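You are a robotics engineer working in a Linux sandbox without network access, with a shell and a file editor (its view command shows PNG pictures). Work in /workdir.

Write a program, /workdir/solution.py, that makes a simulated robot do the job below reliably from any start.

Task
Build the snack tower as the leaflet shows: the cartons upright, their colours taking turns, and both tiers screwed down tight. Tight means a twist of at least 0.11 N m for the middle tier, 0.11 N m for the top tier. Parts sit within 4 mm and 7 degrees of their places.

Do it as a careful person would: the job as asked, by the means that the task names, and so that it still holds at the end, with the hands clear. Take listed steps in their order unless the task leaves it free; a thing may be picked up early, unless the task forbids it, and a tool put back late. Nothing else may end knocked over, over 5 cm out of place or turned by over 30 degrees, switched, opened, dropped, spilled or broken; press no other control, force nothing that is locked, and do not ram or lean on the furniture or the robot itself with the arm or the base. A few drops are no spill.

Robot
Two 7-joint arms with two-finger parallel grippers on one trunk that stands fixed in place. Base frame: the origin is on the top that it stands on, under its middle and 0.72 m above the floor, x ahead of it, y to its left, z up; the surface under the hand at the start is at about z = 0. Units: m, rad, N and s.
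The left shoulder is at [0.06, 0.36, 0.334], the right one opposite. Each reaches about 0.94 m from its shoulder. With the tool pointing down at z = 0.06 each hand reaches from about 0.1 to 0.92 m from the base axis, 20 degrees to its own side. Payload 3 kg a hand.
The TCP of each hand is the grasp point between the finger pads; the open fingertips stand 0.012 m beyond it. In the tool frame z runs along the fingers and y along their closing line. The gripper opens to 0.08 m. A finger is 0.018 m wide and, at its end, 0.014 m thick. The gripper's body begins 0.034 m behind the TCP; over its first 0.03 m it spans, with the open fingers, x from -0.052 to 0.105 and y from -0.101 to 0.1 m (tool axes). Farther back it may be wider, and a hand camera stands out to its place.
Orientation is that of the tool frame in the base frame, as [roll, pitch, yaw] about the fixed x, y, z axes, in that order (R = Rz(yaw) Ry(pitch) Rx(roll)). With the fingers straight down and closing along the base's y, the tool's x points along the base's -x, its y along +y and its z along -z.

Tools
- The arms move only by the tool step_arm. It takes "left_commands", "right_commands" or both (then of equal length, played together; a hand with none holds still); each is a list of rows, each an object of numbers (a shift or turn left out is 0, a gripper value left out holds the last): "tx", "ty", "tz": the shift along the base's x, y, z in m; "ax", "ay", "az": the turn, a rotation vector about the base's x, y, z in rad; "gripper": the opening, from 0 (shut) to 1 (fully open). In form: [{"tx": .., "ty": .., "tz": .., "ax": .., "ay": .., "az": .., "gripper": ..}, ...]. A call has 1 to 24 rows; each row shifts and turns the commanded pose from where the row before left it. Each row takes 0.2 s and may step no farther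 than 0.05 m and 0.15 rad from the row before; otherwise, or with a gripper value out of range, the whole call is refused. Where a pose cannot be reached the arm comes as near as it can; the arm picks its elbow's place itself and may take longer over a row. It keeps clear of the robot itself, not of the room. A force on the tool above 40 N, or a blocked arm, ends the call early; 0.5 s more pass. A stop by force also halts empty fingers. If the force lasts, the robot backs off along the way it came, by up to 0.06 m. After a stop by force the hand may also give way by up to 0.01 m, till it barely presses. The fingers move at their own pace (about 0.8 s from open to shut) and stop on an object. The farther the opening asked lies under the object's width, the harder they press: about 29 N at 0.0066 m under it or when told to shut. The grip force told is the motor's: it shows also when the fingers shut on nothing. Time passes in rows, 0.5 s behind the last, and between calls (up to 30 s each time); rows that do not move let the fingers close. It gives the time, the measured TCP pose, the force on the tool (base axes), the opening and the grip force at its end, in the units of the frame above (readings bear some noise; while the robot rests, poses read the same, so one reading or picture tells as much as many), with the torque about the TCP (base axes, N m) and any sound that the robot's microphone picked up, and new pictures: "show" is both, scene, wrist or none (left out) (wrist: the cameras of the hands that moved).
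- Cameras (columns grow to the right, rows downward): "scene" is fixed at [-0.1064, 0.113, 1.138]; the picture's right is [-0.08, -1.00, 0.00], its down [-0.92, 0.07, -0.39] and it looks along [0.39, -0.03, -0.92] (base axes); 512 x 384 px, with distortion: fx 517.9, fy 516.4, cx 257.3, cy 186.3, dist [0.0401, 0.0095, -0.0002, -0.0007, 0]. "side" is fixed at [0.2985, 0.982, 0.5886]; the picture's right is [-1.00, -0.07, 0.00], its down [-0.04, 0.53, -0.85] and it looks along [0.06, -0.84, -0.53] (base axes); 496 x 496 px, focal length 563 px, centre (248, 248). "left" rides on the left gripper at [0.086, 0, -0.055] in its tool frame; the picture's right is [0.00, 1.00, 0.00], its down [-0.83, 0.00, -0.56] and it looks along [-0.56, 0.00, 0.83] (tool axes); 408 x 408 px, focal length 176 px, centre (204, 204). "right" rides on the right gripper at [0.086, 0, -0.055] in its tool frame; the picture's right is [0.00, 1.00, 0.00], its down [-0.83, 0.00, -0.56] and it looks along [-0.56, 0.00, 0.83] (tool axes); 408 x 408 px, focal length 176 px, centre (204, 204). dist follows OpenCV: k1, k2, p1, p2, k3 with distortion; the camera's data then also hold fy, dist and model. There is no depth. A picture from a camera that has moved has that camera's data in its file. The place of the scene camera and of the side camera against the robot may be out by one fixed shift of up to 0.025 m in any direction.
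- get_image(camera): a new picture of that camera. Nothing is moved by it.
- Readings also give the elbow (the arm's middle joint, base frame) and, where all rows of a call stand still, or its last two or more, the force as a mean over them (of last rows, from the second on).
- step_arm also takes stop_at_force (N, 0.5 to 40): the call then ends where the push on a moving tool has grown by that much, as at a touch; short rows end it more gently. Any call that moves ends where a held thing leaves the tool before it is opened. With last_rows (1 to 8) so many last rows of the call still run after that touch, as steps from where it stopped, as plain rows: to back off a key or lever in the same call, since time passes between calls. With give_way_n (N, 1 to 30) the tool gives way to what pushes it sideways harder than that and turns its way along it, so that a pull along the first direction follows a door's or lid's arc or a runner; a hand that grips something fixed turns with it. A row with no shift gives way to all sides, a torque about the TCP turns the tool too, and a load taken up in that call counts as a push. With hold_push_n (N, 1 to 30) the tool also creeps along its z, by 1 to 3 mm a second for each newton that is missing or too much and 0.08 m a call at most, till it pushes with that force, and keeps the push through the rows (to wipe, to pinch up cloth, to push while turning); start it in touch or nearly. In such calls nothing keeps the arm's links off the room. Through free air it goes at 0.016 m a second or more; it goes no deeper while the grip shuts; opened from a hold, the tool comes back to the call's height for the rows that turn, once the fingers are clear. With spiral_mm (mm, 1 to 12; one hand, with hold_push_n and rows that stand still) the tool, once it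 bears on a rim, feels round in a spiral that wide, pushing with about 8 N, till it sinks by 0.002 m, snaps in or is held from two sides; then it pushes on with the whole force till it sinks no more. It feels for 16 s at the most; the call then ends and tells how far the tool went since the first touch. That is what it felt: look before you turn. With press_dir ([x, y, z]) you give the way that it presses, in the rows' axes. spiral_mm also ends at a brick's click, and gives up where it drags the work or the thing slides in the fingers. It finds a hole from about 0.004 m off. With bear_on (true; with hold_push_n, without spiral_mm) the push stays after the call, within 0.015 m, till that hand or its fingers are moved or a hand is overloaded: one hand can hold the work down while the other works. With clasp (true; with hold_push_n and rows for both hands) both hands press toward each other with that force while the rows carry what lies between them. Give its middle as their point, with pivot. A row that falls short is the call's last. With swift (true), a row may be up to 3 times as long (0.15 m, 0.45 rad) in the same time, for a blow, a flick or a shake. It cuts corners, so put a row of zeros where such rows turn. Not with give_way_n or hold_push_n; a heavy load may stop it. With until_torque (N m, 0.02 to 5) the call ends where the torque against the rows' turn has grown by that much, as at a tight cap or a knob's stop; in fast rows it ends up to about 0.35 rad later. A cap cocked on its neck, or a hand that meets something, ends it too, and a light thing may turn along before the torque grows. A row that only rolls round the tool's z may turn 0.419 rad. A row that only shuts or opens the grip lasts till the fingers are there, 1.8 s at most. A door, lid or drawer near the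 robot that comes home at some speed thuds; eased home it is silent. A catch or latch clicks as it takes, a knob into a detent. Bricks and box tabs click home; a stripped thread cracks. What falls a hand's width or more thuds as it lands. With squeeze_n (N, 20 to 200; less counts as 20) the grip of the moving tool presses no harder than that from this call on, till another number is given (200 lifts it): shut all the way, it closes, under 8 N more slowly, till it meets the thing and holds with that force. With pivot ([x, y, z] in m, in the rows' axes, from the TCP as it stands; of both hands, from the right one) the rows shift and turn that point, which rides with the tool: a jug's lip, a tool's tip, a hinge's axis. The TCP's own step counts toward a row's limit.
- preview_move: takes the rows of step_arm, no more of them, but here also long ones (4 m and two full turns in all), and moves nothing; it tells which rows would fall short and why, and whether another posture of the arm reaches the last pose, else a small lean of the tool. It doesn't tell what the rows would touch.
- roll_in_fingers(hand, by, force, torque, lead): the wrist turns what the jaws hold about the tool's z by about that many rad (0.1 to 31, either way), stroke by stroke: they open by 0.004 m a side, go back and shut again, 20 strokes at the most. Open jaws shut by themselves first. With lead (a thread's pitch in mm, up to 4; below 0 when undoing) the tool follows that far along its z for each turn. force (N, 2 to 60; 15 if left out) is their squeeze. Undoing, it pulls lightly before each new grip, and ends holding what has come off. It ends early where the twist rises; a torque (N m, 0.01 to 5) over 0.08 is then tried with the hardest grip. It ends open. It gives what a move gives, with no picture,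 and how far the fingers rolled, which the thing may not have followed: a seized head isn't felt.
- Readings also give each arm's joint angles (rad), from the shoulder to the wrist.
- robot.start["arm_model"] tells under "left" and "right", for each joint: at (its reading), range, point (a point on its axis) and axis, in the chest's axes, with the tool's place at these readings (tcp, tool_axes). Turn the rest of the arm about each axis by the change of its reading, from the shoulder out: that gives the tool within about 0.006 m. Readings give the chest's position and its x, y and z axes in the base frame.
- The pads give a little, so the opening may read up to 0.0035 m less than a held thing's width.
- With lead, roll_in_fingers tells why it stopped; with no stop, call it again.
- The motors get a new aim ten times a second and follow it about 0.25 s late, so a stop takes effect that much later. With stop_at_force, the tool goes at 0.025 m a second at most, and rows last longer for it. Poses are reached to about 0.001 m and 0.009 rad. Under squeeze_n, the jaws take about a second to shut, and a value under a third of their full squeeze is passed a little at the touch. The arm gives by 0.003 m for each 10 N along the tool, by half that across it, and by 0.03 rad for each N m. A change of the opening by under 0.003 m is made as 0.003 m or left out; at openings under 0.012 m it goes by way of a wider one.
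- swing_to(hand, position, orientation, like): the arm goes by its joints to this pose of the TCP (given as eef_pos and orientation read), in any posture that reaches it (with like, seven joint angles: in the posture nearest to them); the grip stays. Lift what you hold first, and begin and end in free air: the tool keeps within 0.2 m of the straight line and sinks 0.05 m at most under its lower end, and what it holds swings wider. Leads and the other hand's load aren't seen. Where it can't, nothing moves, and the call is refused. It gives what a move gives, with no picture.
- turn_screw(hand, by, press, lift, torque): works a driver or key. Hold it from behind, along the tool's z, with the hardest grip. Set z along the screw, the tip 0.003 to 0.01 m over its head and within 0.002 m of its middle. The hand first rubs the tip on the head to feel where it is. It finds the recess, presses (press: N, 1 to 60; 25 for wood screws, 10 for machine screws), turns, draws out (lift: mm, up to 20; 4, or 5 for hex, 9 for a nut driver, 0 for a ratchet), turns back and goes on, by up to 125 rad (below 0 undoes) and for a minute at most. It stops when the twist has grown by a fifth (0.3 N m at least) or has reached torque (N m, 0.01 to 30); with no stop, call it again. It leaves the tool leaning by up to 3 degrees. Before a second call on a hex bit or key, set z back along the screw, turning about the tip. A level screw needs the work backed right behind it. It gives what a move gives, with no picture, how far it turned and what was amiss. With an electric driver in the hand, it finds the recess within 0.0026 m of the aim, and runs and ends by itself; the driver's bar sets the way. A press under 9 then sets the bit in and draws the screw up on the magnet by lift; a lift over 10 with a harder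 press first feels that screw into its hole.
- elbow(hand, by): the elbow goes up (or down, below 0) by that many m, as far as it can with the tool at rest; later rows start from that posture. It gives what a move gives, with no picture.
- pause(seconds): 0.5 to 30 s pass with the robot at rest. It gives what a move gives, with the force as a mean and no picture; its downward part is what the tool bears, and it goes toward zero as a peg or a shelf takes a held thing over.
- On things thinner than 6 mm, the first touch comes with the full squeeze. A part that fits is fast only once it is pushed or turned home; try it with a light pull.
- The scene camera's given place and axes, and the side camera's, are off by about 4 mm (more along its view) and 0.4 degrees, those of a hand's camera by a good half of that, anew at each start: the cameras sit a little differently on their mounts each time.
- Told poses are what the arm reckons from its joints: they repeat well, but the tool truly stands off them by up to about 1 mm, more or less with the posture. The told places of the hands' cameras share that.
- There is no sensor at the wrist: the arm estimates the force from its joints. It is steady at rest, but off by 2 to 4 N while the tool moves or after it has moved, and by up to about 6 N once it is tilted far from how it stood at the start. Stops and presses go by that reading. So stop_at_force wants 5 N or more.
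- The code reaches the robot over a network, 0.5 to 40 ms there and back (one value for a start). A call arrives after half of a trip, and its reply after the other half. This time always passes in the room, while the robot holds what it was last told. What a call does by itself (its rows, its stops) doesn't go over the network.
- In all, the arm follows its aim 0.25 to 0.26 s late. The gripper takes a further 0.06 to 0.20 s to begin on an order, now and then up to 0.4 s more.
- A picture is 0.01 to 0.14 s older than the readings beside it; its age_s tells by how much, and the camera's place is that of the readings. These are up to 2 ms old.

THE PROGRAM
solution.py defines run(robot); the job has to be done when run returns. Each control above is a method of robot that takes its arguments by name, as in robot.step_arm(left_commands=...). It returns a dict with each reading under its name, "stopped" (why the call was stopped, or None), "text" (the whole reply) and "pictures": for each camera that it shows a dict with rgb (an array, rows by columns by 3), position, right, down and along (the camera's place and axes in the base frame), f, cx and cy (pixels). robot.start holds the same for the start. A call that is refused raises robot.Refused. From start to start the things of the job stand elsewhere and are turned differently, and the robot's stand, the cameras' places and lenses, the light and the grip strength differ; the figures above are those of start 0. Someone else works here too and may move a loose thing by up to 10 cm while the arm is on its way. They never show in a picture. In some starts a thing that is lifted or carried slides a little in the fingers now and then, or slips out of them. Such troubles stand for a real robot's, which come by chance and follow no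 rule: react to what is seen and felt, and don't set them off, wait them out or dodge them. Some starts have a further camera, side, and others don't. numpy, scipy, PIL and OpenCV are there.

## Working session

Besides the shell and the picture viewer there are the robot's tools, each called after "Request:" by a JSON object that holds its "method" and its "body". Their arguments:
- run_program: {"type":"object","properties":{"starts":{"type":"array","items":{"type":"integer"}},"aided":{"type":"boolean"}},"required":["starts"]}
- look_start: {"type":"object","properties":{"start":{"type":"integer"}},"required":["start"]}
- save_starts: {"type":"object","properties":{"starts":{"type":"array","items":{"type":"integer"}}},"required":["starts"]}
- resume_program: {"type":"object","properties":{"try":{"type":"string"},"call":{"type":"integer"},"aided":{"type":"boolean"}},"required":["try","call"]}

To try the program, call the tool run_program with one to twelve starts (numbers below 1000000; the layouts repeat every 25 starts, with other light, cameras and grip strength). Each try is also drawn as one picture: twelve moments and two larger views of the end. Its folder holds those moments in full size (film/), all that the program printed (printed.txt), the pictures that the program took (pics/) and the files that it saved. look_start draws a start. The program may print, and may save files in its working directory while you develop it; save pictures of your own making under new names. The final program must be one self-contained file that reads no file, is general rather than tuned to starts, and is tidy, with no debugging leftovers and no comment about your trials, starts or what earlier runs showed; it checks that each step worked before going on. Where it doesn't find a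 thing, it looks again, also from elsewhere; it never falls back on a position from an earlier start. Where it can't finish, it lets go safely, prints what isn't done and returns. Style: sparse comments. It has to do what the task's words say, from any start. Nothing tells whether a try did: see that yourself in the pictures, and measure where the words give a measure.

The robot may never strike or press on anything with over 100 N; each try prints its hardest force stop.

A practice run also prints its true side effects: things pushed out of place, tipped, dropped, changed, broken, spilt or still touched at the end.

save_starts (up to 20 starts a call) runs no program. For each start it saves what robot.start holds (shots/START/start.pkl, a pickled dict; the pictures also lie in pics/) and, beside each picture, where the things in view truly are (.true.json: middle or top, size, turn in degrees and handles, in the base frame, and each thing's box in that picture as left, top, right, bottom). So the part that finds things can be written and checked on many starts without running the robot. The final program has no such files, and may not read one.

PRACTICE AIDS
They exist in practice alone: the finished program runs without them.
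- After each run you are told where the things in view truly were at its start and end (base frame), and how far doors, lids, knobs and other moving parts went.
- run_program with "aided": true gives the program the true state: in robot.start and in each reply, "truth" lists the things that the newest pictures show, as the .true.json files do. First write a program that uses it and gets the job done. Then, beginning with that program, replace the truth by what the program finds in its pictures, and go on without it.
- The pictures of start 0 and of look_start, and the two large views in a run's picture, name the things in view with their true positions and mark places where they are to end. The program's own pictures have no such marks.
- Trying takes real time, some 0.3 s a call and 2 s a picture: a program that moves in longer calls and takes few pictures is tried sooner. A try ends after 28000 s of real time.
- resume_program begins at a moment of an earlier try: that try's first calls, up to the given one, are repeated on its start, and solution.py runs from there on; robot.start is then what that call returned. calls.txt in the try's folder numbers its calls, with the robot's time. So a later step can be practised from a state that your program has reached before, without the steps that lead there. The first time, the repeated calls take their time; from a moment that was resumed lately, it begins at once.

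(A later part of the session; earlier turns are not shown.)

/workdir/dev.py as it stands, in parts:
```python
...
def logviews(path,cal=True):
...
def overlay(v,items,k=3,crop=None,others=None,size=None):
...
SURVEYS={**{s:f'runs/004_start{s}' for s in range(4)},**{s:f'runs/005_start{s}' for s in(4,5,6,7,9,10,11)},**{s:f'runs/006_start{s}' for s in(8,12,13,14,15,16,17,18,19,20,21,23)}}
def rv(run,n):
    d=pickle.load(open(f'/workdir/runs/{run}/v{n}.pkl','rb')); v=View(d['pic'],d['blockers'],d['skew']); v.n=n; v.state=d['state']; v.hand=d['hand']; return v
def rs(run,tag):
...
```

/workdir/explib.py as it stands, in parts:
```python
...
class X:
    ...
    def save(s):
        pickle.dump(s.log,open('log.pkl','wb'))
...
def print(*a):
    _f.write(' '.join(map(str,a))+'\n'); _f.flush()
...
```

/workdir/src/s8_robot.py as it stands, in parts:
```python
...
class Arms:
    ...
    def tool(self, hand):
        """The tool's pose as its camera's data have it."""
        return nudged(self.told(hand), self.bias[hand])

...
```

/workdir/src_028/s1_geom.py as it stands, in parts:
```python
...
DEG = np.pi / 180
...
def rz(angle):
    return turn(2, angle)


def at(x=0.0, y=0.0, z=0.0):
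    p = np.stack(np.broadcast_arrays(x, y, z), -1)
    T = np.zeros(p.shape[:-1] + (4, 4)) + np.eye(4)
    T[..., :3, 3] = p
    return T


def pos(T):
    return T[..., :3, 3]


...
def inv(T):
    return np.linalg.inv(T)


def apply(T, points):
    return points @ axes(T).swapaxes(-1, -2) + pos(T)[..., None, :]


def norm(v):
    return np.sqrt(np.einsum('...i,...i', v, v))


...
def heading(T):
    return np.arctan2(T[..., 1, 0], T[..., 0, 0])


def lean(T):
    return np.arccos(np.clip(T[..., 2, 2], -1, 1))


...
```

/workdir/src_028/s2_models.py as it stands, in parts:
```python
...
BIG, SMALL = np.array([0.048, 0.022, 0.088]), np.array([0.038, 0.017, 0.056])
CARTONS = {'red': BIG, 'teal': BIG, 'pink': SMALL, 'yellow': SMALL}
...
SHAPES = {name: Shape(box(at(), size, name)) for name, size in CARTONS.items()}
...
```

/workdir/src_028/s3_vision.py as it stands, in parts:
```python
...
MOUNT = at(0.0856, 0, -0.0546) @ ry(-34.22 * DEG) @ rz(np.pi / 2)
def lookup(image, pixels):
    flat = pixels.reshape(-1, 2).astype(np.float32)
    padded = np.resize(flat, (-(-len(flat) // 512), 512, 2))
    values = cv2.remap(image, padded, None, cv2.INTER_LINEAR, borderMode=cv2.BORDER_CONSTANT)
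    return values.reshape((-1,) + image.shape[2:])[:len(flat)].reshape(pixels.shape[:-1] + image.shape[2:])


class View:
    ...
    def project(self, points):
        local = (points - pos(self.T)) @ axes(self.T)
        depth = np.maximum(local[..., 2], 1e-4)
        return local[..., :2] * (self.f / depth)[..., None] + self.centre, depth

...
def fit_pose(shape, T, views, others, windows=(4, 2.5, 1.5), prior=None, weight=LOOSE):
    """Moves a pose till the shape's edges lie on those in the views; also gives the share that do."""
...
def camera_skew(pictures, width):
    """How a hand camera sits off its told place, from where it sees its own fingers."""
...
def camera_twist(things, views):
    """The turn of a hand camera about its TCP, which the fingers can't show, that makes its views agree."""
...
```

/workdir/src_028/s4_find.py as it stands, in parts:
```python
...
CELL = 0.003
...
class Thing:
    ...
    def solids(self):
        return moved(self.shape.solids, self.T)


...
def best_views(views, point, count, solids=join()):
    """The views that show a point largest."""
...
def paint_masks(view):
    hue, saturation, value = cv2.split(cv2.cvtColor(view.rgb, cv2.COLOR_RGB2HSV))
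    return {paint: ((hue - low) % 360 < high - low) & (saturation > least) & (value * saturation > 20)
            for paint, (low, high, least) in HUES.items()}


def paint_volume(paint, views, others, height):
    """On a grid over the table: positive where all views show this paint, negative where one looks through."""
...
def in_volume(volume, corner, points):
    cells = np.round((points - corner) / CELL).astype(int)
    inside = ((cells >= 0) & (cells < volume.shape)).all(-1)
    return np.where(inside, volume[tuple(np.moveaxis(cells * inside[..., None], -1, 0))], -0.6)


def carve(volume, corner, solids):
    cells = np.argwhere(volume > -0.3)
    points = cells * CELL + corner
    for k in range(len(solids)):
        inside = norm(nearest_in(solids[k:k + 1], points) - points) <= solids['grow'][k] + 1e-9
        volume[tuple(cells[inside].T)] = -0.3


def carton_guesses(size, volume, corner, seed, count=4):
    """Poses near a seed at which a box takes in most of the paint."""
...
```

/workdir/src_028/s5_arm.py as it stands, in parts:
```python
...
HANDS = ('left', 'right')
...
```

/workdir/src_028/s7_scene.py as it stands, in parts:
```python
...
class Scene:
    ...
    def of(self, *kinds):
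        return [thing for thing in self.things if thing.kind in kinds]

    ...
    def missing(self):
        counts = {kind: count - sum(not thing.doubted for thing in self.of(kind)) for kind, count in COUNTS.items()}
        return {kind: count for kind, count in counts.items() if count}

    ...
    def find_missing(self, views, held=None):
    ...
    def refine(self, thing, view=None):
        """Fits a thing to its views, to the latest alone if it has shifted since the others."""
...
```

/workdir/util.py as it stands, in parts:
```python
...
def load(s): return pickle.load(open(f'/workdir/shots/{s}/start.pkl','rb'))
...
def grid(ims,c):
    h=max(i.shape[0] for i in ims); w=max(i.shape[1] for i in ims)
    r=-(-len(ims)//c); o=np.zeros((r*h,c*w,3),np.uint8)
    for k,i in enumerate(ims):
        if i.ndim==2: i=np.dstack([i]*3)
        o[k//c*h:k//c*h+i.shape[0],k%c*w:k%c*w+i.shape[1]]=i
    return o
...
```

```bash
cd /workdir && export OMP_NUM_THREADS=1 && head -60 runs/028_start71/out.txt | cut -c1-200; ls runs/028_start71 | grep -v '^[vs][0-9]' | head -30; cat hooks.py | cut -c1-220
```

```text
   1 1.9 step l n6 by(-83.9 26.2 -108.8|3.2 14.9 -24.8) e(-0.6 -0.1 -0.1|-0.2 0.1 -0.1) F[0.8, 2.0, 1.3] Tz 0.07 z249.9 w79.9 
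   4 4.0 step l n6 by(121.1 -69.8 19.8|0.1 -0.2 -74.8) e(0.3 0.5 0.5|0.0 -0.3 0.1) F[-0.9, 1.3, -1.8] Tz -0.03 z270.2 w79.9 
   7 6.4 step l n5 by(-20.1 -180.1 -0.3|-5.2 5.6 -69.9) e(0.5 0.6 -0.3|-0.1 -0.0 0.1) F[0.6, 1.8, -1.0] Tz -0.01 z269.6 w79.9 
   10 9.2 step l n7 by(-80.2 58.9 -19.7|14.8 -11.3 84.2) e(-0.5 -0.6 -0.1|-0.3 0.1 -0.3) F[0.2, 0.1, -0.9] Tz 0.08 z249.8 w79.9 
   13 11.3 step l n7 by(-59.5 -158.9 0.2|-5.7 -6.2 85.1) e(-0.1 -0.6 -0.1|0.2 0.1 0.2) F[-0.1, 3.0, 1.5] Tz 0.1 z249.9 w79.9 
   16 12.9 step l n5 by(130.2 -69.6 19.9|-0.2 -0.1 69.8) e(1.0 0.9 0.4|-0.3 -0.1 0.4) F[0.1, 3.3, -0.2] Tz 0.02 z270.2 w79.9 
 FOUND [12.1s] base[0.31 0.07 0.  ] q0.77 hoop[ 0.47 -0.38  0.01] q0.81 middle[ 0.28 -0.19  0.01] q0.77 top[ 0.46 -0.14  0.01] q0.84 holder[ 0.28 -0.35  0.01] q0.79 parts board[ 0.38 -0.25 -0.  ] q0.8
 FOUND [0.8s] missing {'teal': 1}
   19 29.8 swin r dq 0.01 e(-0.5 -0.2 0.2) q[-0.  -0.6  0.   1.8  0.   1.6  0.3] z686.4 w79.9 
   20 32.8 swin l dq 0.02 e(-0.1 -0.0 0.2) q[ 1.1  0.9 -0.2  1.3  0.9  0.6  1.9] z136.1 w79.9 
  look v13 0.1s
 FOUND [0.8s] missing {'teal': 1}
   22 38.6 swin l dq 0.01 e(0.7 0.3 -0.1) q[ 0.8  0.5  0.1  2.  -1.2  0.5 -1.2] z115.5 w79.9 
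  look v14 0.1s DOUBT top[ 0.46 -0.14  0.01]
 FOUND [1.0s] top[ 0.46 -0.14  0.01] q0.66 missing {'teal': 1}
   24 43.5 swin l dq 0.03 e(0.0 -0.3 0.6) q[1.  1.1 0.3 0.9 0.3 1.4 1.1] z136.4 w79.9 
  look v15 0.1s
 FOUND [0.8s] missing {'teal': 1}
   26 47.4 swin l dq 0.00 e(-0.6 -1.4 -0.7) q[0.6 0.4 0.1 1.6 0.2 1.3 1.3] z315.1 w79.9 
   27 49.3 swin l dq 0.01 e(-0.7 -1.1 -0.7) q[ 0.1 -0.4  0.   2.4  0.   1.2  1.4] z382.9 w79.9 
   28 52.3 swin l dq 0.14 e(0.1 -0.6 0.6) q[-0.7  0.   0.4  2.5 -0.5  0.6  1.7] z179.7 w79.9 
  look v16 0.1s
 FOUND [0.9s] missing {'teal': 1}
MOVE seat red[0.418 0.487 0.052] lean 1 -> [0.335 0.016 0.064] lean 0 left cost 0.1 w48 tilt 10/10 [0.2s] real 132
   30 61.1 swin l dq 0.09 e(0.2 -0.2 -0.0) q[-0.5 -0.2  0.2  2.6 -0.1  0.9 -3.4] z207.4 w79.9 
   31 62.2 step l n1 g64.0 e(0.0 0.0 -0.1|0.0 0.0 0.0) F[-0.7, 2.1, 0.5] Tz 0.03 z207.3 w64.1 
  look v17 0.1s red q0.87 d(-0.4 -0.4 -0.2|-0.6 0.1 0.3) err(0.4 -1.1 0.1) tilt 0.1/0;
   33 63.5 swin l dq 0.20 e(0.1 0.2 0.4) q[-0.5  0.   0.2  2.7 -0.1  0.6 -3.4] z117.7 w64.1 
  look v18 0.1s red q0.88 d(-0.2 0.1 -0.2|-0.1 -0.1 -0.1) err(0.2 -1.0 -0.0) tilt 0.2/0;
   35 66.7 step l n13 by(-5.6 0.6 -29.9|0.1 -0.2 -0.0) e(-0.3 -0.2 0.2|-0.1 0.1 0.0) F[-0.9, 2.3, 0.4] Tz 0.19 z88.0 w64.1 
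   36 68.0 step l n1 g0.0 e(0.0 0.1 0.1|0.4 -0.1 -0.0) F[-0.2, 2.0, 0.9] Tz 0.19 z88.1 w47.2 
   37 69.2 step l n3 by(0.0 0.0 26.0|0.0 0.0 0.0) e(-0.3 -0.1 -0.2|0.0 0.0 0.0) F[-0.2, 2.9, -1.4] Tz -0.21 z113.9 w47.2 
   38 70.3 swin l dq 0.04 e(-0.2 0.3 0.2) q[-0.5 -0.2  0.2  2.6 -0.1  0.9 -3.4] z204.2 w47.2 
  look v19 0.1s hold q0.88 (-0.9 0.1 0.3|-0.2 0.4 0.4) err(-0.9 -0.3 -0.6) tilt 2.7/2;
 PUT seat red[0.417 0.489 0.168] lean 3 -> [0.335 0.016 0.064] lean 0 left cost 0.0 w48 tilt 10 [0.0s]
   40 73.2 swin l dq 0.02 e(0.0 -1.0 0.2) q[ 0.8 -0.1  0.2  2.4 -0.   0.9 -3.3] z216.0 w47.2 
  look v20 0.1s hold q0.73 (-1.0 0.0 0.5|-0.4 0.4 0.6) err(-1.3 0.2 -0.1) tilt 0.7/0; base q0.77 d(0.3 -0.4 0.0|-0.0 -0.0 -0.1) err(-0.2 -0.9 0.0) tilt 0.0/0;
   42 74.4 swin l dq 0.03 e(0.4 -0.6 0.7) q[ 0.7  0.1  0.2  2.5 -0.1  0.7 -3.2] z127.5 w47.2 
  look v21 0.1s hold q0.73 (-0.7 0.2 0.3|-0.5 0.3 0.5) err(-1.1 -0.7 -0.3) tilt 0.3/1; base q0.75 d(-0.6 0.1 0.0|0.0 0.0 0.1) err(-0.9 -0.8 0.0) tilt 0.0/0;
   44 75.4 step l n2 by(-1.0 1.1 -10.0|-0.3 0.1 -0.2) e(-0.5 0.6 -0.4|-0.2 0.0 -0.4) F[-0.6, 1.3, 0.6] Tz 0.05 z117.1 w47.2 
   45 77.5 step l n8 by(0.5 -0.6 -16.6|0.2 -0.0 0.4) e(0.0 -0.0 -0.5|-0.2 0.0 0.1) F[-0.5, 1.3, -1.4] Tz 0.16 z100.0 w47.2 
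  look v22 0.1s hold q0.64 (-0.7 0.2 0.3|-0.4 0.4 0.4) err(-0.9 -0.7 0.1) tilt 0.3/0;
   47 78.6 step l n1 g57.0 e(0.1 0.0 -0.2|0.2 0.5 -0.0) F[-1.1, 2.1, -1.1] Tz 0.08 z99.8 w57.2 
   48 79.7 step l n3 by(2.6 -4.8 29.5|0.0 0.0 0.0) e(-0.0 0.4 0.5|0.1 -0.1 -0.0) F[-0.4, 1.4, -1.0] Tz -0.14 z129.8 w57.2 
   49 80.8 swin l dq 0.06 e(-0.0 0.1 0.5) q[ 0.7 -0.   0.2  2.4 -0.   1.  -3.3] z219.8 w57.2 
  look v23 0.1s red q0.79 d(0.2 -1.2 0.0|-0.3 -0.3 0.2) err(-1.0 -1.9 0.0) tilt 0.4/0;
 SEATED red (0.2 -1.2 0.0|0.5 -0.5 -179.6)
MOVE seat teal[0.325 0.289 0.052] lean 0 -> [0.367 0.067 0.064] lean 0 left cost 0.3 w22 tilt 20/20 [0.1s] real 180
   51 83.1 swin l dq 0.05 e(-0.1 0.3 0.1) q[-0.1 -0.4  0.3  2.8  0.2  1.1 -3. ] z205.4 w57.2 
   52 84.2 step l n1 g38.0 e(0.0 -0.1 -0.2|0.1 0.0 -0.0) F[-0.1, 1.5, 0.7] Tz 0.04 z205.2 w38.2 
  look v24 0.1s teal q0.83 d(-0.2 0.4 0.0|-0.3 -0.1 0.2) err(-0.8 0.2 -0.2) tilt 0.4/0;
   54 85.5 swin l dq 0.09 e(0.2 0.1 -0.1) q[-0.1 -0.1  0.3  2.9  0.2  0.8 -3. ] z115.4 w38.2 
  look v25 0.1s teal q0.84 d(-0.2 -0.2 0.1|0.2 -0.1 -0.2) err(-1.0 0.0 -0.1) tilt 0.4/0;
   56 88.7 step l n13 by(-10.8 -1.8 -28.1|-0.1 -0.2 -0.0) e(0.4 0.0 -0.4|-0.1 -0.3 0.0) F[-0.3, 1.3, 1.5] Tz 0.24 z86.9 w38.2 
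   57 90.0 step l n1 g0.0 e(0.1 0.0 0.0|0.0 0.0 0.0) F[-0.3, 1.4, 1.5] Tz 0.24 z86.9 w21.2 
   58 91.2 step l n3 by(0.0 0.0 26.0|0.0 0.0 0.0) e(-1.0 0.2 0.9|0.0 0.0 0.0) F[-1.1, 1.6, -1.2] Tz -0.07 z113.8 w21.2 
   59 92.4 swin l dq 0.04 e(0.6 -0.4 0.6) q[-0.1 -0.5  0.3  2.8  0.3  1.1 -3. ] z203.6 w21.2 
  look v26 0.1s hold q0.72 (-1.0 -0.0 -0.4|-0.1 -0.3 -0.2) err(-0.6 -0.6 -0.2) tilt 0.2/0;
 PUT seat teal[0.325 0.288 0.169] lean 0 -> [0.367 0.067 0.064] lean 0 left cost 0.1 w22 tilt 20 [0.0s]
   61 94.3 swin l dq 0.05 e(-0.6 -0.5 0.2) q[ 0.3 -0.   0.6  2.4 -0.4  1.1 -3.5] z214.1 w21.2 
calls.txt
end.pkl
f12.pkl
f13.pkl
f14.pkl
f15.pkl
f16.pkl
f206.pkl
f207.pkl
f208.pkl
f209.pkl
f210.pkl
f226.pkl
f266.pkl
f298.pkl
f45.pkl
film
film.png
out.txt
pics
printed.txt
solution.py


# ---- development hooks
import os as _os, time as _time, pickle as _pickle, traceback as _tb
np.set_printoptions(precision=4, suppress=True, linewidth=200)
_f = open('out.txt', 'w'); _J = []; _N = [0, 0]; _T0 = _time.time()
def _log(*a):
    _f.write(' '.join(map(str, a)) + '\n'); _f.flush()
def _mm(v): return '(' + ' '.join(f'{x*1000:.1f}' for x in v[:3]) + ('|' + ' '.join(f'{x/DEG:.1f}' for x in v[3:]) if len(v) > 3 else '') + ')'
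def _centre(t): return apply(t.T, np.array([{'base': (0, 0, .062), 'middle': (0, 0, .039), 'top': (0, 0, .0175), 'hoop': (0, -.0066, .011), 'lollipop': (0, 0, -.0275)}.get(t.kind, (0, 0, 0))], float))[0]
def _err(t):
    c = [g for g in (_J[0].arms.reading.get('truth') or []) if t.kind in g['name'] and 'centre' in g]
    if not c: return ''
    g = min(c, key=lambda g: norm(_centre(t) - g['centre'])); return f"err{_mm(_centre(t) - g['centre'])} tilt {lean(t.T)/DEG:.1f}/{g.get('tilt')}"
def _wrap(cls, name, before=None, after=None):
    old = getattr(cls, name)
    def new(self, *a, **k):
        t0 = _time.process_time(); m = before(self, *a, **k) if before else None
        r = old(self, *a, **k)
        if after: after(self, r, m, _time.process_time() - t0, *a, **k)
        return r
    setattr(cls, name, new)
def _call(self, r, m, dt, name, **k):
    _N[0] += 1; R = self.reading
    if name == 'get_image': return
    h = k.get('hand') or ('left' if 'left_commands' in k else 'right')
    if name == 'swing_to': x = f"dq {np.abs(self.q(h) - k['like']).max():.2f} e{_mm(pos(self.told(h)) - k['position'])} q{self.q(h).round(1)}"
    elif name == 'step_arm':
        rows = k[h + '_commands']; w = np.array([sum(r_.get(n, 0) for r_ in rows) for n in ('tx', 'ty', 'tz', 'ax', 'ay', 'az')])
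        x = f"n{len(rows)} " + (f"g{rows[0]['gripper']*80:.1f}" if 'gripper' in rows[0] else f"by{_mm(w)}") + f" e{_mm(offset(self.told(h), nudged(m[h], w)))} F{R[h + '_ft_force']} Tz {R[h + '_torque'][2]}"
    else: x = str(k)
    _log(f"   {_N[0]} {R['time_s']} {name[:4]} {h[0]} {x} z{R[h+'_eef_pos'][2]*1000:.1f} w{self.width(h)*1000:.1f}", ('STOP ' + r[10:70]) if r else '')
_c0 = Arms.call
def _c1(self, name, **k):
    try: return _c0(self, name, **k)
    except Refusal as e: _log('   REFUSED', np.round(k.get('like', 0), 2), str(e)[22:200]); raise
Arms.call = _c1
_wrap(Arms, 'call', lambda s, *a, **k: {h: s.told(h) for h in HANDS}, _call)
def _pic(self, r, m, dt, hand):
    _N[1] += 1; r[1].n = _N[1]; r[1].truth = self.reading.get('truth')
    _pickle.dump(dict(pic=r[0], hand=hand, state={k: v for k, v in self.reading.items() if k != 'pictures'}, blockers=r[1].blockers, skew=self.skew[hand]), open(f'v{_N[1]}.pkl', 'wb'))
_wrap(Arms, 'picture', None, _pic)
def _snap(tag):
    j = _J[0]
    _pickle.dump(dict(things=[dict({k: v for k, v in vars(t).items() if k not in ('views', 'shape')}, views=[v.n for v in t.views], held=t is j.held) for t in j.scene.things], skew=j.arms.skew, hold=j.hold, grasp=j.grasp
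def _look(self, r, m, dt, target=None, hand=None):
    o = [f'  look v{r.n} {dt:.1f}s']
    if self.held: o.append(f"hold q{self.held.quality:.2f} {_mm(offset(self.hold @ self.grasp['T'], np.eye(4)))} {_err(self.held)};")
    if target: o.append(f"{target.kind} q{target.quality:.2f} d{_mm(offset(target.T, m))} {_err(target)};")
    o += [f'DOUBT {t.kind}{pos(t.T).round(2)}' for t in self.scene.things if t.doubted]
    _log(*o); _snap(f's{r.n}')
_wrap(Job, 'look', lambda s, target=None, hand=None: target and target.T, _look)
def _mv(m): return 'None' if not m else f"{m.purpose} {m.thing.kind}{pos(m.thing.T).round(3)} lean {lean(m.thing.T)/DEG:.0f} -> {pos(m.end.T).round(3)} lean {lean(m.end.T)/DEG:.0f} {m.end.hand} cost {m.cost:.1f} w{m.end.
_wrap(Scene, 'next_move', None, lambda s, r, m, dt: _log('MOVE', _mv(r), f'[{dt:.1f}s] real {_time.time()-_T0:.0f}'))
_wrap(Job, 'plan_put', None, lambda s, r, m, dt, *a, **k: _log(' PUT', _mv(r), f'[{dt:.1f}s]'))
_wrap(Scene, 'find_missing', lambda s, *a, **k: list(s.things), lambda s, r, m, dt, *a, **k: (_log(f' FOUND [{dt:.1f}s]', *[f'{t.kind}{pos(t.T).round(2)} q{t.quality:.2f}' + ' seated' * t.seated for t in s.things if t no
_wrap(Scene, 'try_seat', lambda s, t: t.T, lambda s, r, m, dt, t: t.seated and _log(' SEATED', t.kind, _mm(offset(m, t.T))))
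_fhl = fit_held_lollipop
def fit_held_lollipop(T, v, b):
    F = _fhl(T, v, b); R = F.T; s = _J[0]; s.held.T = R; t = s.arms.reading.get('truth'); s.arms.reading['truth'] = v[-1].truth
    _log(f"  stick {[x.n for x in v + b]} d{_mm(offset(R, T))} q{F.quality:.2f} tip{_mm(pos((R - T) @ at(z=-STICK)))} shifts {[_mm(pos(x.T - x.tool @ MOUNT @ s.arms.skew[OTHER[s.hand]])) for x in v]} {_err(s.held)}"); [_
    return F
_adv = Job.advance
def _advance(self):
    if _os.path.exists('/workdir/STOP') or _time.time() - _T0 > _LIMIT: raise RuntimeError('dev time limit')
    try: return _adv(self)
    except Setback as e: _log('SETBACK', e); raise
_bld = Job.build
def _build(self):
    try: _bld(self)
    except Exception: _log('CRASH', _tb.format_exc()); raise
Job.build = _build
Job.advance = _advance
_wrap(Job, '__init__', lambda s, r: _J.append(s))
_run = run
def run(robot):
    try: _run(robot)
    except Exception: _log('CRASH', _tb.format_exc()); print('CRASH', _tb.format_exc()[-300:])
    _snap('end'); _log('END', [t.kind for t in _J[0].scene.tower()], f'real {_time.time()-_T0:.0f} cpu {_time.process_time():.0f}')
def _restore(robot, run, tag):
    j = Job(robot); d = _pickle.load(open(f'/workdir/runs/{run}/{tag}.pkl', 'rb'))
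    for t in d['things']:
        th = Thing(t['kind'], t['T']); th.__dict__.update({k: v for k, v in t.items() if k != 'held'}); th.tight |= th.kind not in TIERS; th.views = []; j.scene.things.append(th)
        if t['held']: j.held = th
    j.arms.skew, j.hold, j.settled_hold, j.grasp, j.hand = d['skew'], d['hold'], d['hold'], d['grasp'], d['hand']
    for h in HANDS: j.arms.picture(h)
    return j
def _tr(j, name): return [(t['centre'], t.get('tilt'), t.get('yaw'), t.get('foot_top_z')) for t in j.arms.reading['truth'] if name in t['name']]
```

```bash
cd /workdir && export OMP_NUM_THREADS=1 && cat > t.py <<'E'
from dev import *
run='028_start71'
sc=rs(run,'f12')
for t in sc.things:
    if t.kind in ('teal','red'): print(t.kind,pos(t.T).round(3),round(lean(t.T)/DEG),round(t.quality,2))
V=[rv(run,n) for n in range(1,17)]
for v in V: v.T=v.tool@MOUNT@sc.d['skew'][v.hand]
for t in V[0].state['truth']:
    if 'teal' in t['name']: print(t)
ims=[overlay(v,[(t.shape,t.T) for t in sc.of('teal')],2,others=sc.solids(),size=500) for v in V if v.n in (1,3,5,7,9,16)]
save('a',grid(ims,3))
others=sc.solids()
vol,c=paint_volume('teal',V,others,.14)
print(vol.shape,c,vol.max(), in_volume(vol,c,np.array([[.254,.377,z] for z in np.arange(.01,.1,.01)])))
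E
python t.py
```

```text
teal [0.198 0.34  0.016] 86 0.75
teal [0.325 0.289 0.052] 0 0.84
red [0.418 0.487 0.052] 1 0.82
red [0.307 0.564 0.011] 89 0.88
red [0.145 0.455 0.023] 90 0.77
{'name': 'teal biscuit carton', 'centre': [0.198, 0.34, 0.017], 'size': [0.048, 0.022, 0.088], 'yaw': -154.0, 'tilt': 86, 'foot_top_z': [0.0, 0.034]}
{'name': 'teal biscuit carton', 'centre': [0.254, 0.377, 0.052], 'size': [0.048, 0.022, 0.088], 'yaw': -106.0, 'tilt': 0, 'foot_top_z': [0.008, 0.096]}
{'name': 'teal biscuit carton', 'centre': [0.326, 0.289, 0.052], 'size': [0.048, 0.022, 0.088], 'yaw': 8.0, 'tilt': 0, 'foot_top_z': [0.008, 0.096]}
(44, 58, 47) [0.186 0.282 0.   ] 0.66506326 [-0.6    -0.6    -0.4878 -0.4878 -0.3387  0.2188  0.4878  0.4878  0.4878]
```

View /workdir/v/a.png

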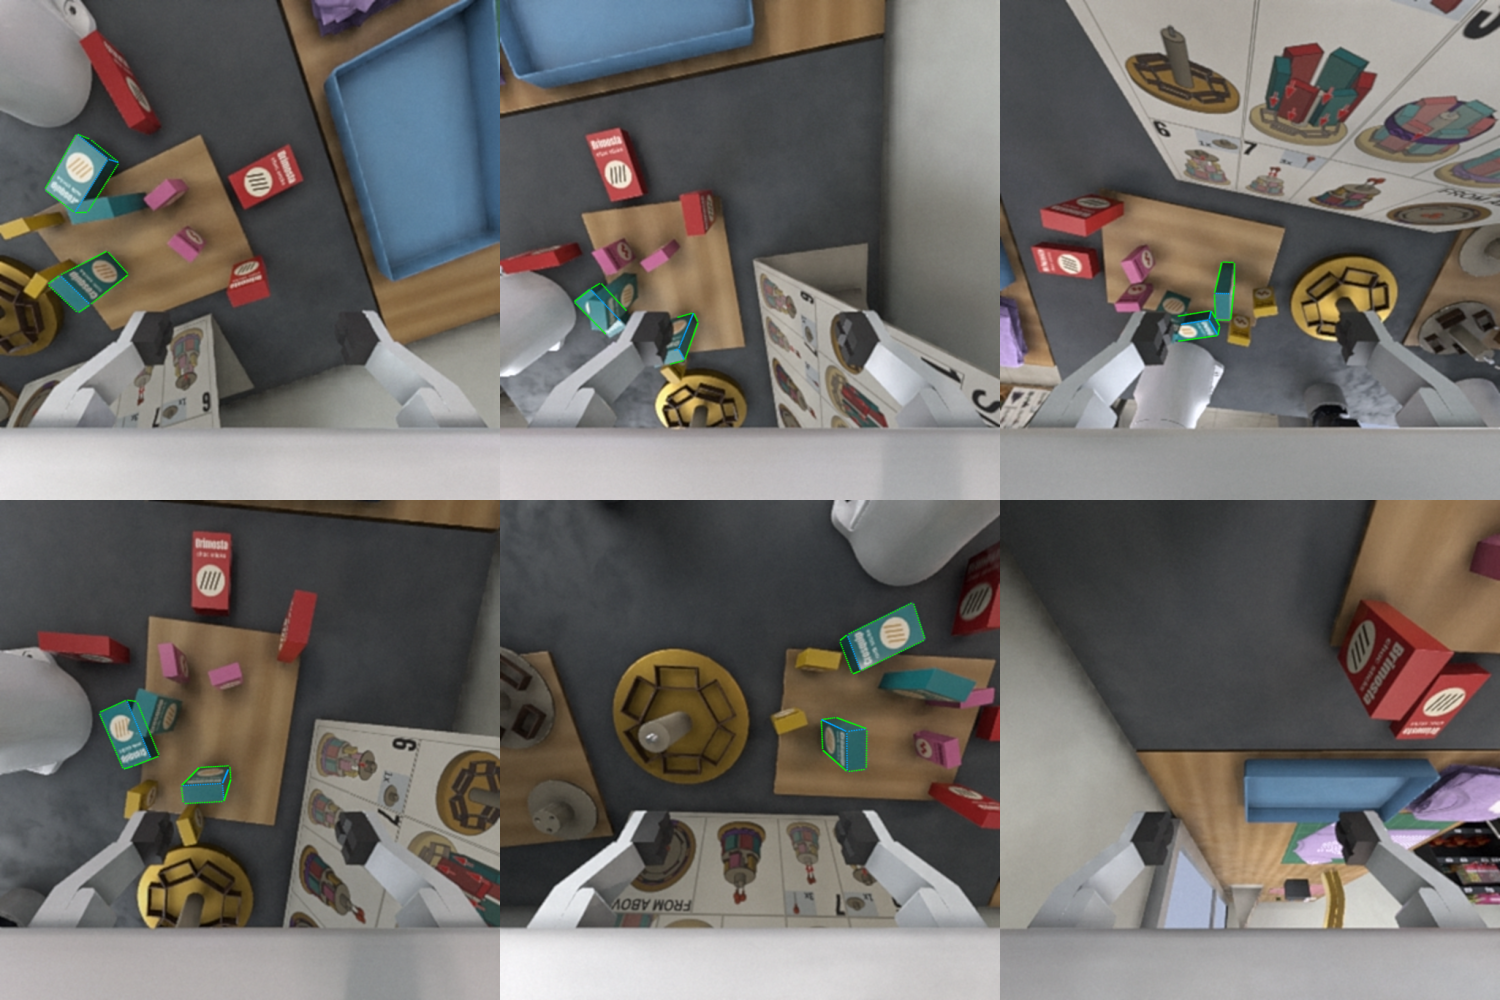

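```bash
cd /workdir && export OMP_NUM_THREADS=1 && cat > t.py <<'E'
from dev import *
run='028_start71'
sc=rs(run,'f12')
V=[rv(run,n) for n in range(1,17)]
for v in V: v.T=v.tool@MOUNT@sc.d['skew'][v.hand]
ims=[]
T=at(.254,.377,.052)@rz(-106*DEG)
for v in V:
    if v.n not in (1,3,5,7,9): continue
    m=paint_masks(v)['teal']
    p=v.project(pos(T)[None])[0][0].astype(int)
    sl=np.s_[max(p[1]-40,0):p[1]+40,max(p[0]-40,0):p[0]+40]
    a=v.rgb[sl].astype(np.uint8); b=a.copy(); b[m[sl]]=(0,255,0)
    ims.append(cv2.resize(np.vstack([a,b]),None,fx=3,fy=3,interpolation=cv2.INTER_NEAREST))
    hsv=cv2.cvtColor(v.rgb,cv2.COLOR_RGB2HSV)
    px=v.project(np.array([[.254,.377,z] for z in (.015,.03,.045,.06,.08)]))[0]
    print(v.n,[tuple(np.round(x,2).tolist()) for x in lookup(hsv,px).astype(float)])
save('a',grid(ims,5))
print(fit_pose(SHAPES['teal'],T,best_views(V,pos(T),5),sc.solids(),(5,3,2)))
others=sc.solids()
vol,c=paint_volume('teal',V,others,.14)
carve(vol,c,others[others['paint']!='brown'])
sm=ndimage.uniform_filter(vol,6,mode='constant'); seed=np.array(np.unravel_index(sm.argmax(),sm.shape))*CELL+c; print(sm.max(),seed)
for G in carton_guesses(BIG,vol,c,seed): print(pos(G),lean(G)/DEG,heading(G)/DEG)
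E
python t.py
```

```text
1 [(185.19, 0.56, 68.3), (184.58, 0.6, 78.14), (184.95, 0.61, 78.63), (184.16, 0.54, 109.19), (184.31, 0.5, 132.61)]
3 [(36.59, 0.27, 127.76), (41.62, 0.27, 116.22), (163.32, 0.36, 73.84), (139.51, 0.16, 99.93), (184.78, 0.45, 131.15)]
5 [(33.69, 0.26, 111.08), (30.7, 0.34, 128.69), (37.81, 0.19, 129.55), (220.79, 0.06, 70.84), (218.22, 0.06, 110.62)]
7 [(35.01, 0.38, 107.35), (100.77, 0.18, 66.76), (130.47, 0.14, 78.58), (132.26, 0.18, 78.2), (183.87, 0.56, 115.8)]
9 [(183.74, 0.7, 87.4), (183.1, 0.73, 95.21), (182.89, 0.75, 95.39), (183.8, 0.72, 98.91), (182.67, 0.53, 103.77)]
(array([[-0.281 ,  0.9597, -0.0029,  0.2544],
       [-0.9597, -0.281 ,  0.0039,  0.3761],
       [ 0.0029,  0.0039,  1.    ,  0.0518],
       [ 0.    ,  0.    ,  0.    ,  1.    ]]), 0.7922446784596756)
0.45248392 [0.258 0.39  0.084]
[0.2513 0.3767 0.0553] 0.0 75.0
```

View /workdir/v/a.png

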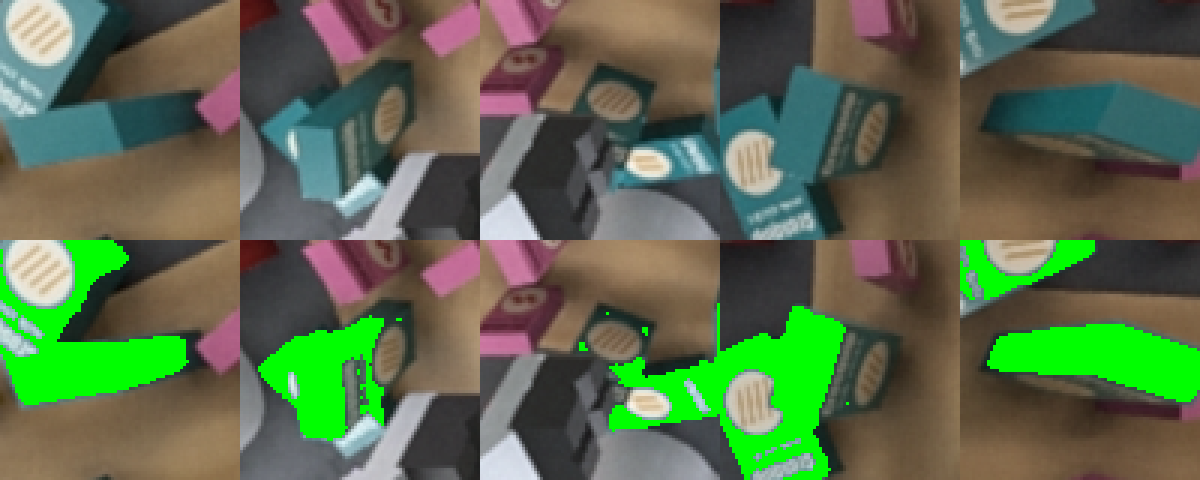

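```bash
cd /workdir && export OMP_NUM_THREADS=1 && du -sh runs; df -h . | tail -1; for d in runs/*_start*; do [ -f $d/f12.pkl ] && echo -n "${d#runs/} "; done; echo; cat tp.py; cat ed.py; cat ma.sh; wc -l mock.py
```

```text
6.9G	runs
/dev/vda        252G  8.5G   73G  11% /
007_start1 007_start14 007_start2 007_start8 008_start1 008_start14 008_start8 011_start1 011_start14 011_start8 012_start1 012_start14 012_start8 014_start14 014_start8 015_start14 015_start8 016_start14 016_start8 017_start14 017_start8 018_start1 018_start14 018_start8 021_start1 022_start12 022_start14 022_start2 022_start22 022_start24 022_start8 025_start11 025_start12 025_start16 025_start3 027_start28 027_start32 027_start36 027_start37 027_start41 027_start49 028_start53 028_start54 028_start55 028_start56 028_start57 028_start59 028_start61 028_start65 028_start66 028_start71 028_start75 028_start76 
from dev import *
def perceive(s,verbose=True):
    V=logviews(SURVEYS[s]); things=[]; tm=[]
    for k in ('base','hoop','middle','top','holder','parts board','carton board','side table','leaflet'):
        t0=time.time(); o=solids_of(things)
        things.append((find_round if k in('base','hoop','middle','top') else find_straight)(k,V,o)); tm.append(time.time()-t0)
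    things=things[-1:]+things[:-1]
    for k,n in (('teal',3),('red',3),('pink',2),('yellow',2),('lollipop',3)):
        t0=time.time(); things+=find_painted(k,n,V,solids_of(things)); tm.append(time.time()-t0)
    t0=time.time()
    for h in ('left','right'):
      for it in range(2):
        W=[v for v in V if v.hand==h]; X=camera_twist([t for t in things if t.shape.radius<.15 and t.quality>.45],W)
        for v in W: v.T=v.tool@X@inv(v.tool)@v.T
    tm.append(time.time()-t0)
    for k,n in (('teal',3),('red',3),('pink',2),('yellow',2),('lollipop',3)):
        things=[t for t in things if t.kind!=k or t.quality>.55]; m=n-sum(t.kind==k for t in things)
        if m: things+=find_painted(k,m,V,solids_of(things))
    for t in things[1:6]+things[9:]:
        o=solids_of([u for u in things if u is not t]); t.views=best_views(V,pos(t.T),6)
        t.T,t.quality=fit_pose(t.shape,t.T,t.views,o,(2.5,1.5,1.5),weight=LOOSE if t in things[9:] else NEARLY_LEVEL)
    for t in things:
        if t.kind in CARTONS:
            t.ev=print_evidence(t,t.views,solids_of([u for u in things if u is not t]))
            if t.ev<0: t.T=t.T@ry(np.pi)
    return V,things,tm
def centre(t): return apply(t.T,np.array([{'base':(0,0,.062),'middle':(0,0,.039),'hoop':(0,-.0066,.011),'lollipop':(0,0,-.0275)}.get(t.kind,(0,0,0))],float))[0]
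def check(s,V,things,tm):
    out=[]; D=[]
    for g in V[-1].log['truth']:
        c=[t for t in things if t.kind in g['name']]
        if not c: out.append('MISSING '+g['name']); continue
        t=min(c,key=lambda t:norm(centre(t)-g['centre'])); d=norm(centre(t)-g['centre'])*1000; a=lean(t.T)/DEG-g['tilt']
        if abs(getattr(t,'ev',1))<.1: out.append(f'ev{t.ev:.2f}/{g["tilt"]}')
        D.append(centre(t)-g['centre'])
        if d>(7 if t.kind=="lollipop" else 4) or abs(a)>(7 if t.kind=="lollipop" else 4) or t.quality<.5: out.append(f"{t.kind}{g['centre']} d{d:.0f} a{a:.0f} q{t.quality:.2f}")
    print(s,f'{sum(tm):.0f}s',' '.join(f'{t.quality:.2f}'[1:] for t in things[:9]),f'edge {things[8].T[1,3]:.3f}',(np.median(D,0)*1000).round(1),(np.median(norm(D-np.median(D,0)))*1000).round(1),*out,flush=True)
def sheet(V,things,idx=None,k=1):
    return [overlay(v,[(t.shape,t.T) for t in things],k) for i,v in enumerate(V) if idx is None or i in idx]
if __name__=='__main__':
    for s in [int(a) for a in sys.argv[1:]] or sorted(SURVEYS):
        V,things,tm=perceive(s); check(s,V,things,tm)
        pickle.dump([v.T for v in V],open(f'/workdir/worlds/cam{s}.pkl','wb'))
        pickle.dump([(t.kind,t.T) for t in things],open(f'/workdir/worlds/{s}.pkl','wb'))
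    print(np.round(tm,1)); save('a',grid(sheet(V,things),4))
import glob
def rep(a,b,n=1):
    hits=[f for f in sorted(glob.glob('/workdir/src/s*.py')) if a in open(f).read()]
    assert len(hits)==1,(a,hits)
    s=open(hits[0]).read(); assert n==0 or s.count(a)==n,(a,s.count(a))
    open(hits[0],'w').write(s.replace(a,b))
def between(a,z,b):
    hits=[f for f in sorted(glob.glob('/workdir/src/s*.py')) if a in open(f).read()]
    assert len(hits)==1,(a,hits)
    s=open(hits[0]).read(); assert s.count(a)==1; i=s.index(a); j=s.index(z,i+1) if z else len(s)
    open(hits[0],'w').write(s[:i]+b+s[j:])
#!/bin/bash
# ma.sh seed layouts...
export OMP_NUM_THREADS=1; cd /workdir; s=$1; shift
echo "$@" | tr ' ' '\n' | xargs -P2 -I{} sh -c "timeout 560 python mock.py {} $s | tail -1 | sed \"s/'HIT \(base\|middle\|top\|parts board\)',\? \?//g; s/'//g\""
for l in "$@"; do echo -n "$l: "; grep -h 'SETBACK\|CRASH' runs/m$l/out.txt | cut -c8-40 | sort | uniq -c | tr -s ' \n' ' '; echo; done
113 mock.py
```

```bash
cd /workdir && export OMP_NUM_THREADS=1 && cat > tp.py <<'E'
from dev import *
def centre(t): return apply(t.T,np.array([{'base':(0,0,.062),'middle':(0,0,.039),'top':(0,0,.0175),'hoop':(0,-.0066,.011),'lollipop':(0,0,-.0275)}.get(t.kind,(0,0,0))],float))[0]
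def views_of(run):
    if os.path.exists(f'runs/{run}/log.pkl'):
        V=logviews('runs/'+run)
        return V,V[-1].log['truth'],{v.hand:v.skew for v in V}
    d=pickle.load(open(f'runs/{run}/f12.pkl','rb')); V=[rv(run,n) for n in range(1,13)]
    f=f'runs/{run}/skew0.pkl'
    if not os.path.exists(f): pickle.dump({h:camera_skew([pickle.load(open(f'runs/{run}/v{v.n}.pkl','rb'))['pic'] for v in V if v.hand==h],.08) for h in HANDS},open(f,'wb'))
    return V,V[-1].state.get('truth') or [],pickle.load(open(f,'rb'))
def perceive(run):
    V,truth,skew=views_of(run); sc=Scene()
    def cal():
        for v in V: v.T=v.tool@MOUNT@skew[v.hand]
    cal(); sc.find_missing(V); first=dict(sc.missing())
    small=[t for t in sc.things if t.shape.radius<.15 and not t.doubted]
    for h in HANDS*2:
        skew[h]=inv(MOUNT)@camera_twist(small,[v for v in V if v.hand==h])@MOUNT@skew[h]; cal()
    q0=min(t.quality for t in small if t.kind in CARTONS)
    for t in small: sc.refine(t)
    sc.things=[t for t in sc.things if t.quality>.55 or t not in small]
    sc.find_missing(V)
    return V,truth,sc,first,q0
ALL=[p[5:] for p in SURVEYS.values()]+[d[5:] for r in ('022','025','027','028') for d in sorted(glob.glob(f'runs/{r}_start*'))]
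if __name__=='__main__':
    for run in (ALL[int(sys.argv[1])::2] if sys.argv[1] in '01' else sys.argv[1:]):
        t0=time.time(); V,truth,sc,first,q0=perceive(run); out=[]
        for g in truth:
            c=[t for t in sc.things if t.kind in g['name']]
            if not c: out.append('MISSING '+g['name']); continue
            t=min(c,key=lambda t:norm(centre(t)-g['centre'])); d=norm(centre(t)-g['centre'])*1000; a=lean(t.T)/DEG-g['tilt']
            if d>(7 if t.kind=="lollipop" else 4) or abs(a)>(7 if t.kind=="lollipop" else 4) or t.quality<.5: out.append(f"{t.kind}{g['centre']} d{d:.0f} a{a:.0f} q{t.quality:.2f}")
        if out or first or sc.missing() or q0<.6: print(run,f'{time.time()-t0:.0f}s q0 {q0:.2f}',first,sc.missing(),*out,flush=True)
E
(python tp.py 0 > o1.txt 2>&1 & python tp.py 1 > o2.txt 2>&1; wait); cat o1.txt o2.txt
```

```text
004_start2 14s q0 0.73 {'yellow': 1} {'yellow': 1} yellow[0.207, 0.108, 0.009] d151 a-90 q0.79
005_start4 12s q0 0.46 {} {}
005_start6 14s q0 0.58 {'lollipop': 1} {'lollipop': 1} hoop[0.489, -0.56, 0.017] d14 a-0 q0.80 lollipop[0.346, -0.623, 0.007] d143 a1 q0.73
005_start9 13s q0 0.74 {} {} hoop[0.519, -0.438, 0.019] d5 a0 q0.79
005_start11 12s q0 0.52 {'teal': 1} {} pink[0.213, 0.239, 0.024] d5 a-0 q0.59
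006_start12 12s q0 0.59 {} {}
006_start14 11s q0 0.58 {} {}
006_start18 14s q0 0.60 {} {}
006_start23 12s q0 0.47 {} {} pink[0.257, 0.519, 0.036] d2 a4 q0.66
022_start8 12s q0 0.49 {'yellow': 1} {'yellow': 1} teal[0.357, 0.333, 0.052] d8 a10 q0.56 yellow[0.422, 0.474, 0.009] d104 a-89 q0.73
025_start12 13s q0 0.58 {} {}
025_start3 13s q0 0.52 {} {}
027_start32 17s q0 0.72 {'lollipop': 1} {'lollipop': 1} lollipop[0.159, -0.518, 0.007] d97 a1 q0.90 lollipop[0.325, -0.529, 0.046] d13 a12 q0.67
028_start54 13s q0 0.66 {'yellow': 1} {'yellow': 1} yellow[0.273, 0.228, 0.009] d52 a0 q0.68
028_start56 18s q0 0.71 {'yellow': 2, 'lollipop': 2} {'lollipop': 2} hoop[0.489, -0.56, 0.017] d16 a-2 q0.70 lollipop[0.323, -0.481, 0.015] d156 a14 q0.89 lollipop[0.346, -0.623, 0.007] d249 a14 q0.89
028_start59 13s q0 0.63 {} {} hoop[0.519, -0.438, 0.019] d5 a0 q0.80
028_start65 14s q0 0.51 {} {}
028_start71 14s q0 0.62 {'teal': 1} {'teal': 1} teal[0.254, 0.377, 0.052] d76 a86 q0.75
028_start76 15s q0 0.65 {'lollipop': 1} {'lollipop': 1} lollipop[0.226, -0.556, 0.007] d58 a-9 q0.88
004_start1 15s q0 0.58 {} {}
004_start3 14s q0 0.51 {} {}
005_start7 13s q0 0.56 {} {} yellow[0.449, 0.3, 0.036] d1 a4 q0.65 lollipop[0.324, -0.53, 0.046] d11 a14 q0.78
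006_start8 12s q0 0.46 {'yellow': 1} {'teal': 1, 'yellow': 1} teal[0.334, 0.289, 0.052] d49 a0 q0.73 yellow[0.422, 0.474, 0.009] d104 a-89 q0.74 lollipop[0.327, -0.479, 0.01] d6 a12 q0.76
006_start13 12s q0 0.50 {} {}
006_start15 12s q0 0.48 {} {}
006_start17 12s q0 0.63 {'yellow': 1} {'yellow': 1} yellow[0.266, 0.493, 0.009] d205 a-89 q0.77
022_start12 15s q0 0.61 {'lollipop': 1} {'lollipop': 1} lollipop[0.184, -0.294, 0.007] d104 a-2 q0.86
022_start2 13s q0 0.52 {} {}
025_start11 13s q0 0.60 {'teal': 1} {}
027_start36 14s q0 0.62 {'teal': 1} {}
027_start41 12s q0 0.54 {} {}
028_start61 13s q0 0.64 {'teal': 1} {}
028_start75 13s q0 0.53 {} {}
```

```bash
cd /workdir && export OMP_NUM_THREADS=1 && cat > t.py <<'E'
from tp import *
rows=[]
for run,kind,p in (('004_start2','yellow',[.207,.108,.009]),('022_start8','yellow',[.422,.474,.009]),('028_start54','yellow',[.273,.228,.009]),('006_start17','yellow',[.266,.493,.009]),('028_start76','orange',[.226,-.556,.007]),('028_start56','orange',[.323,-.481,.015])):
    V,truth,skew=views_of(run); ims=[]
    for v in best_views(V,np.array(p),5):
        m=paint_masks(v)[kind]; c=v.project(np.array([p]))[0][0].astype(int)
        sl=np.s_[max(c[1]-30,0):c[1]+30,max(c[0]-30,0):c[0]+30]
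        a=v.rgb[sl].astype(np.uint8); b=a.copy(); b[m[sl]]=(0,255,0)
        ims.append(cv2.resize(np.hstack([a,b]),None,fx=2.4,fy=2.4,interpolation=cv2.INTER_NEAREST))
    rows+=ims+[ims[0]*0]*(5-len(ims))
save('a',grid(rows,5))
E
python t.py
```

```text
(no output)
```

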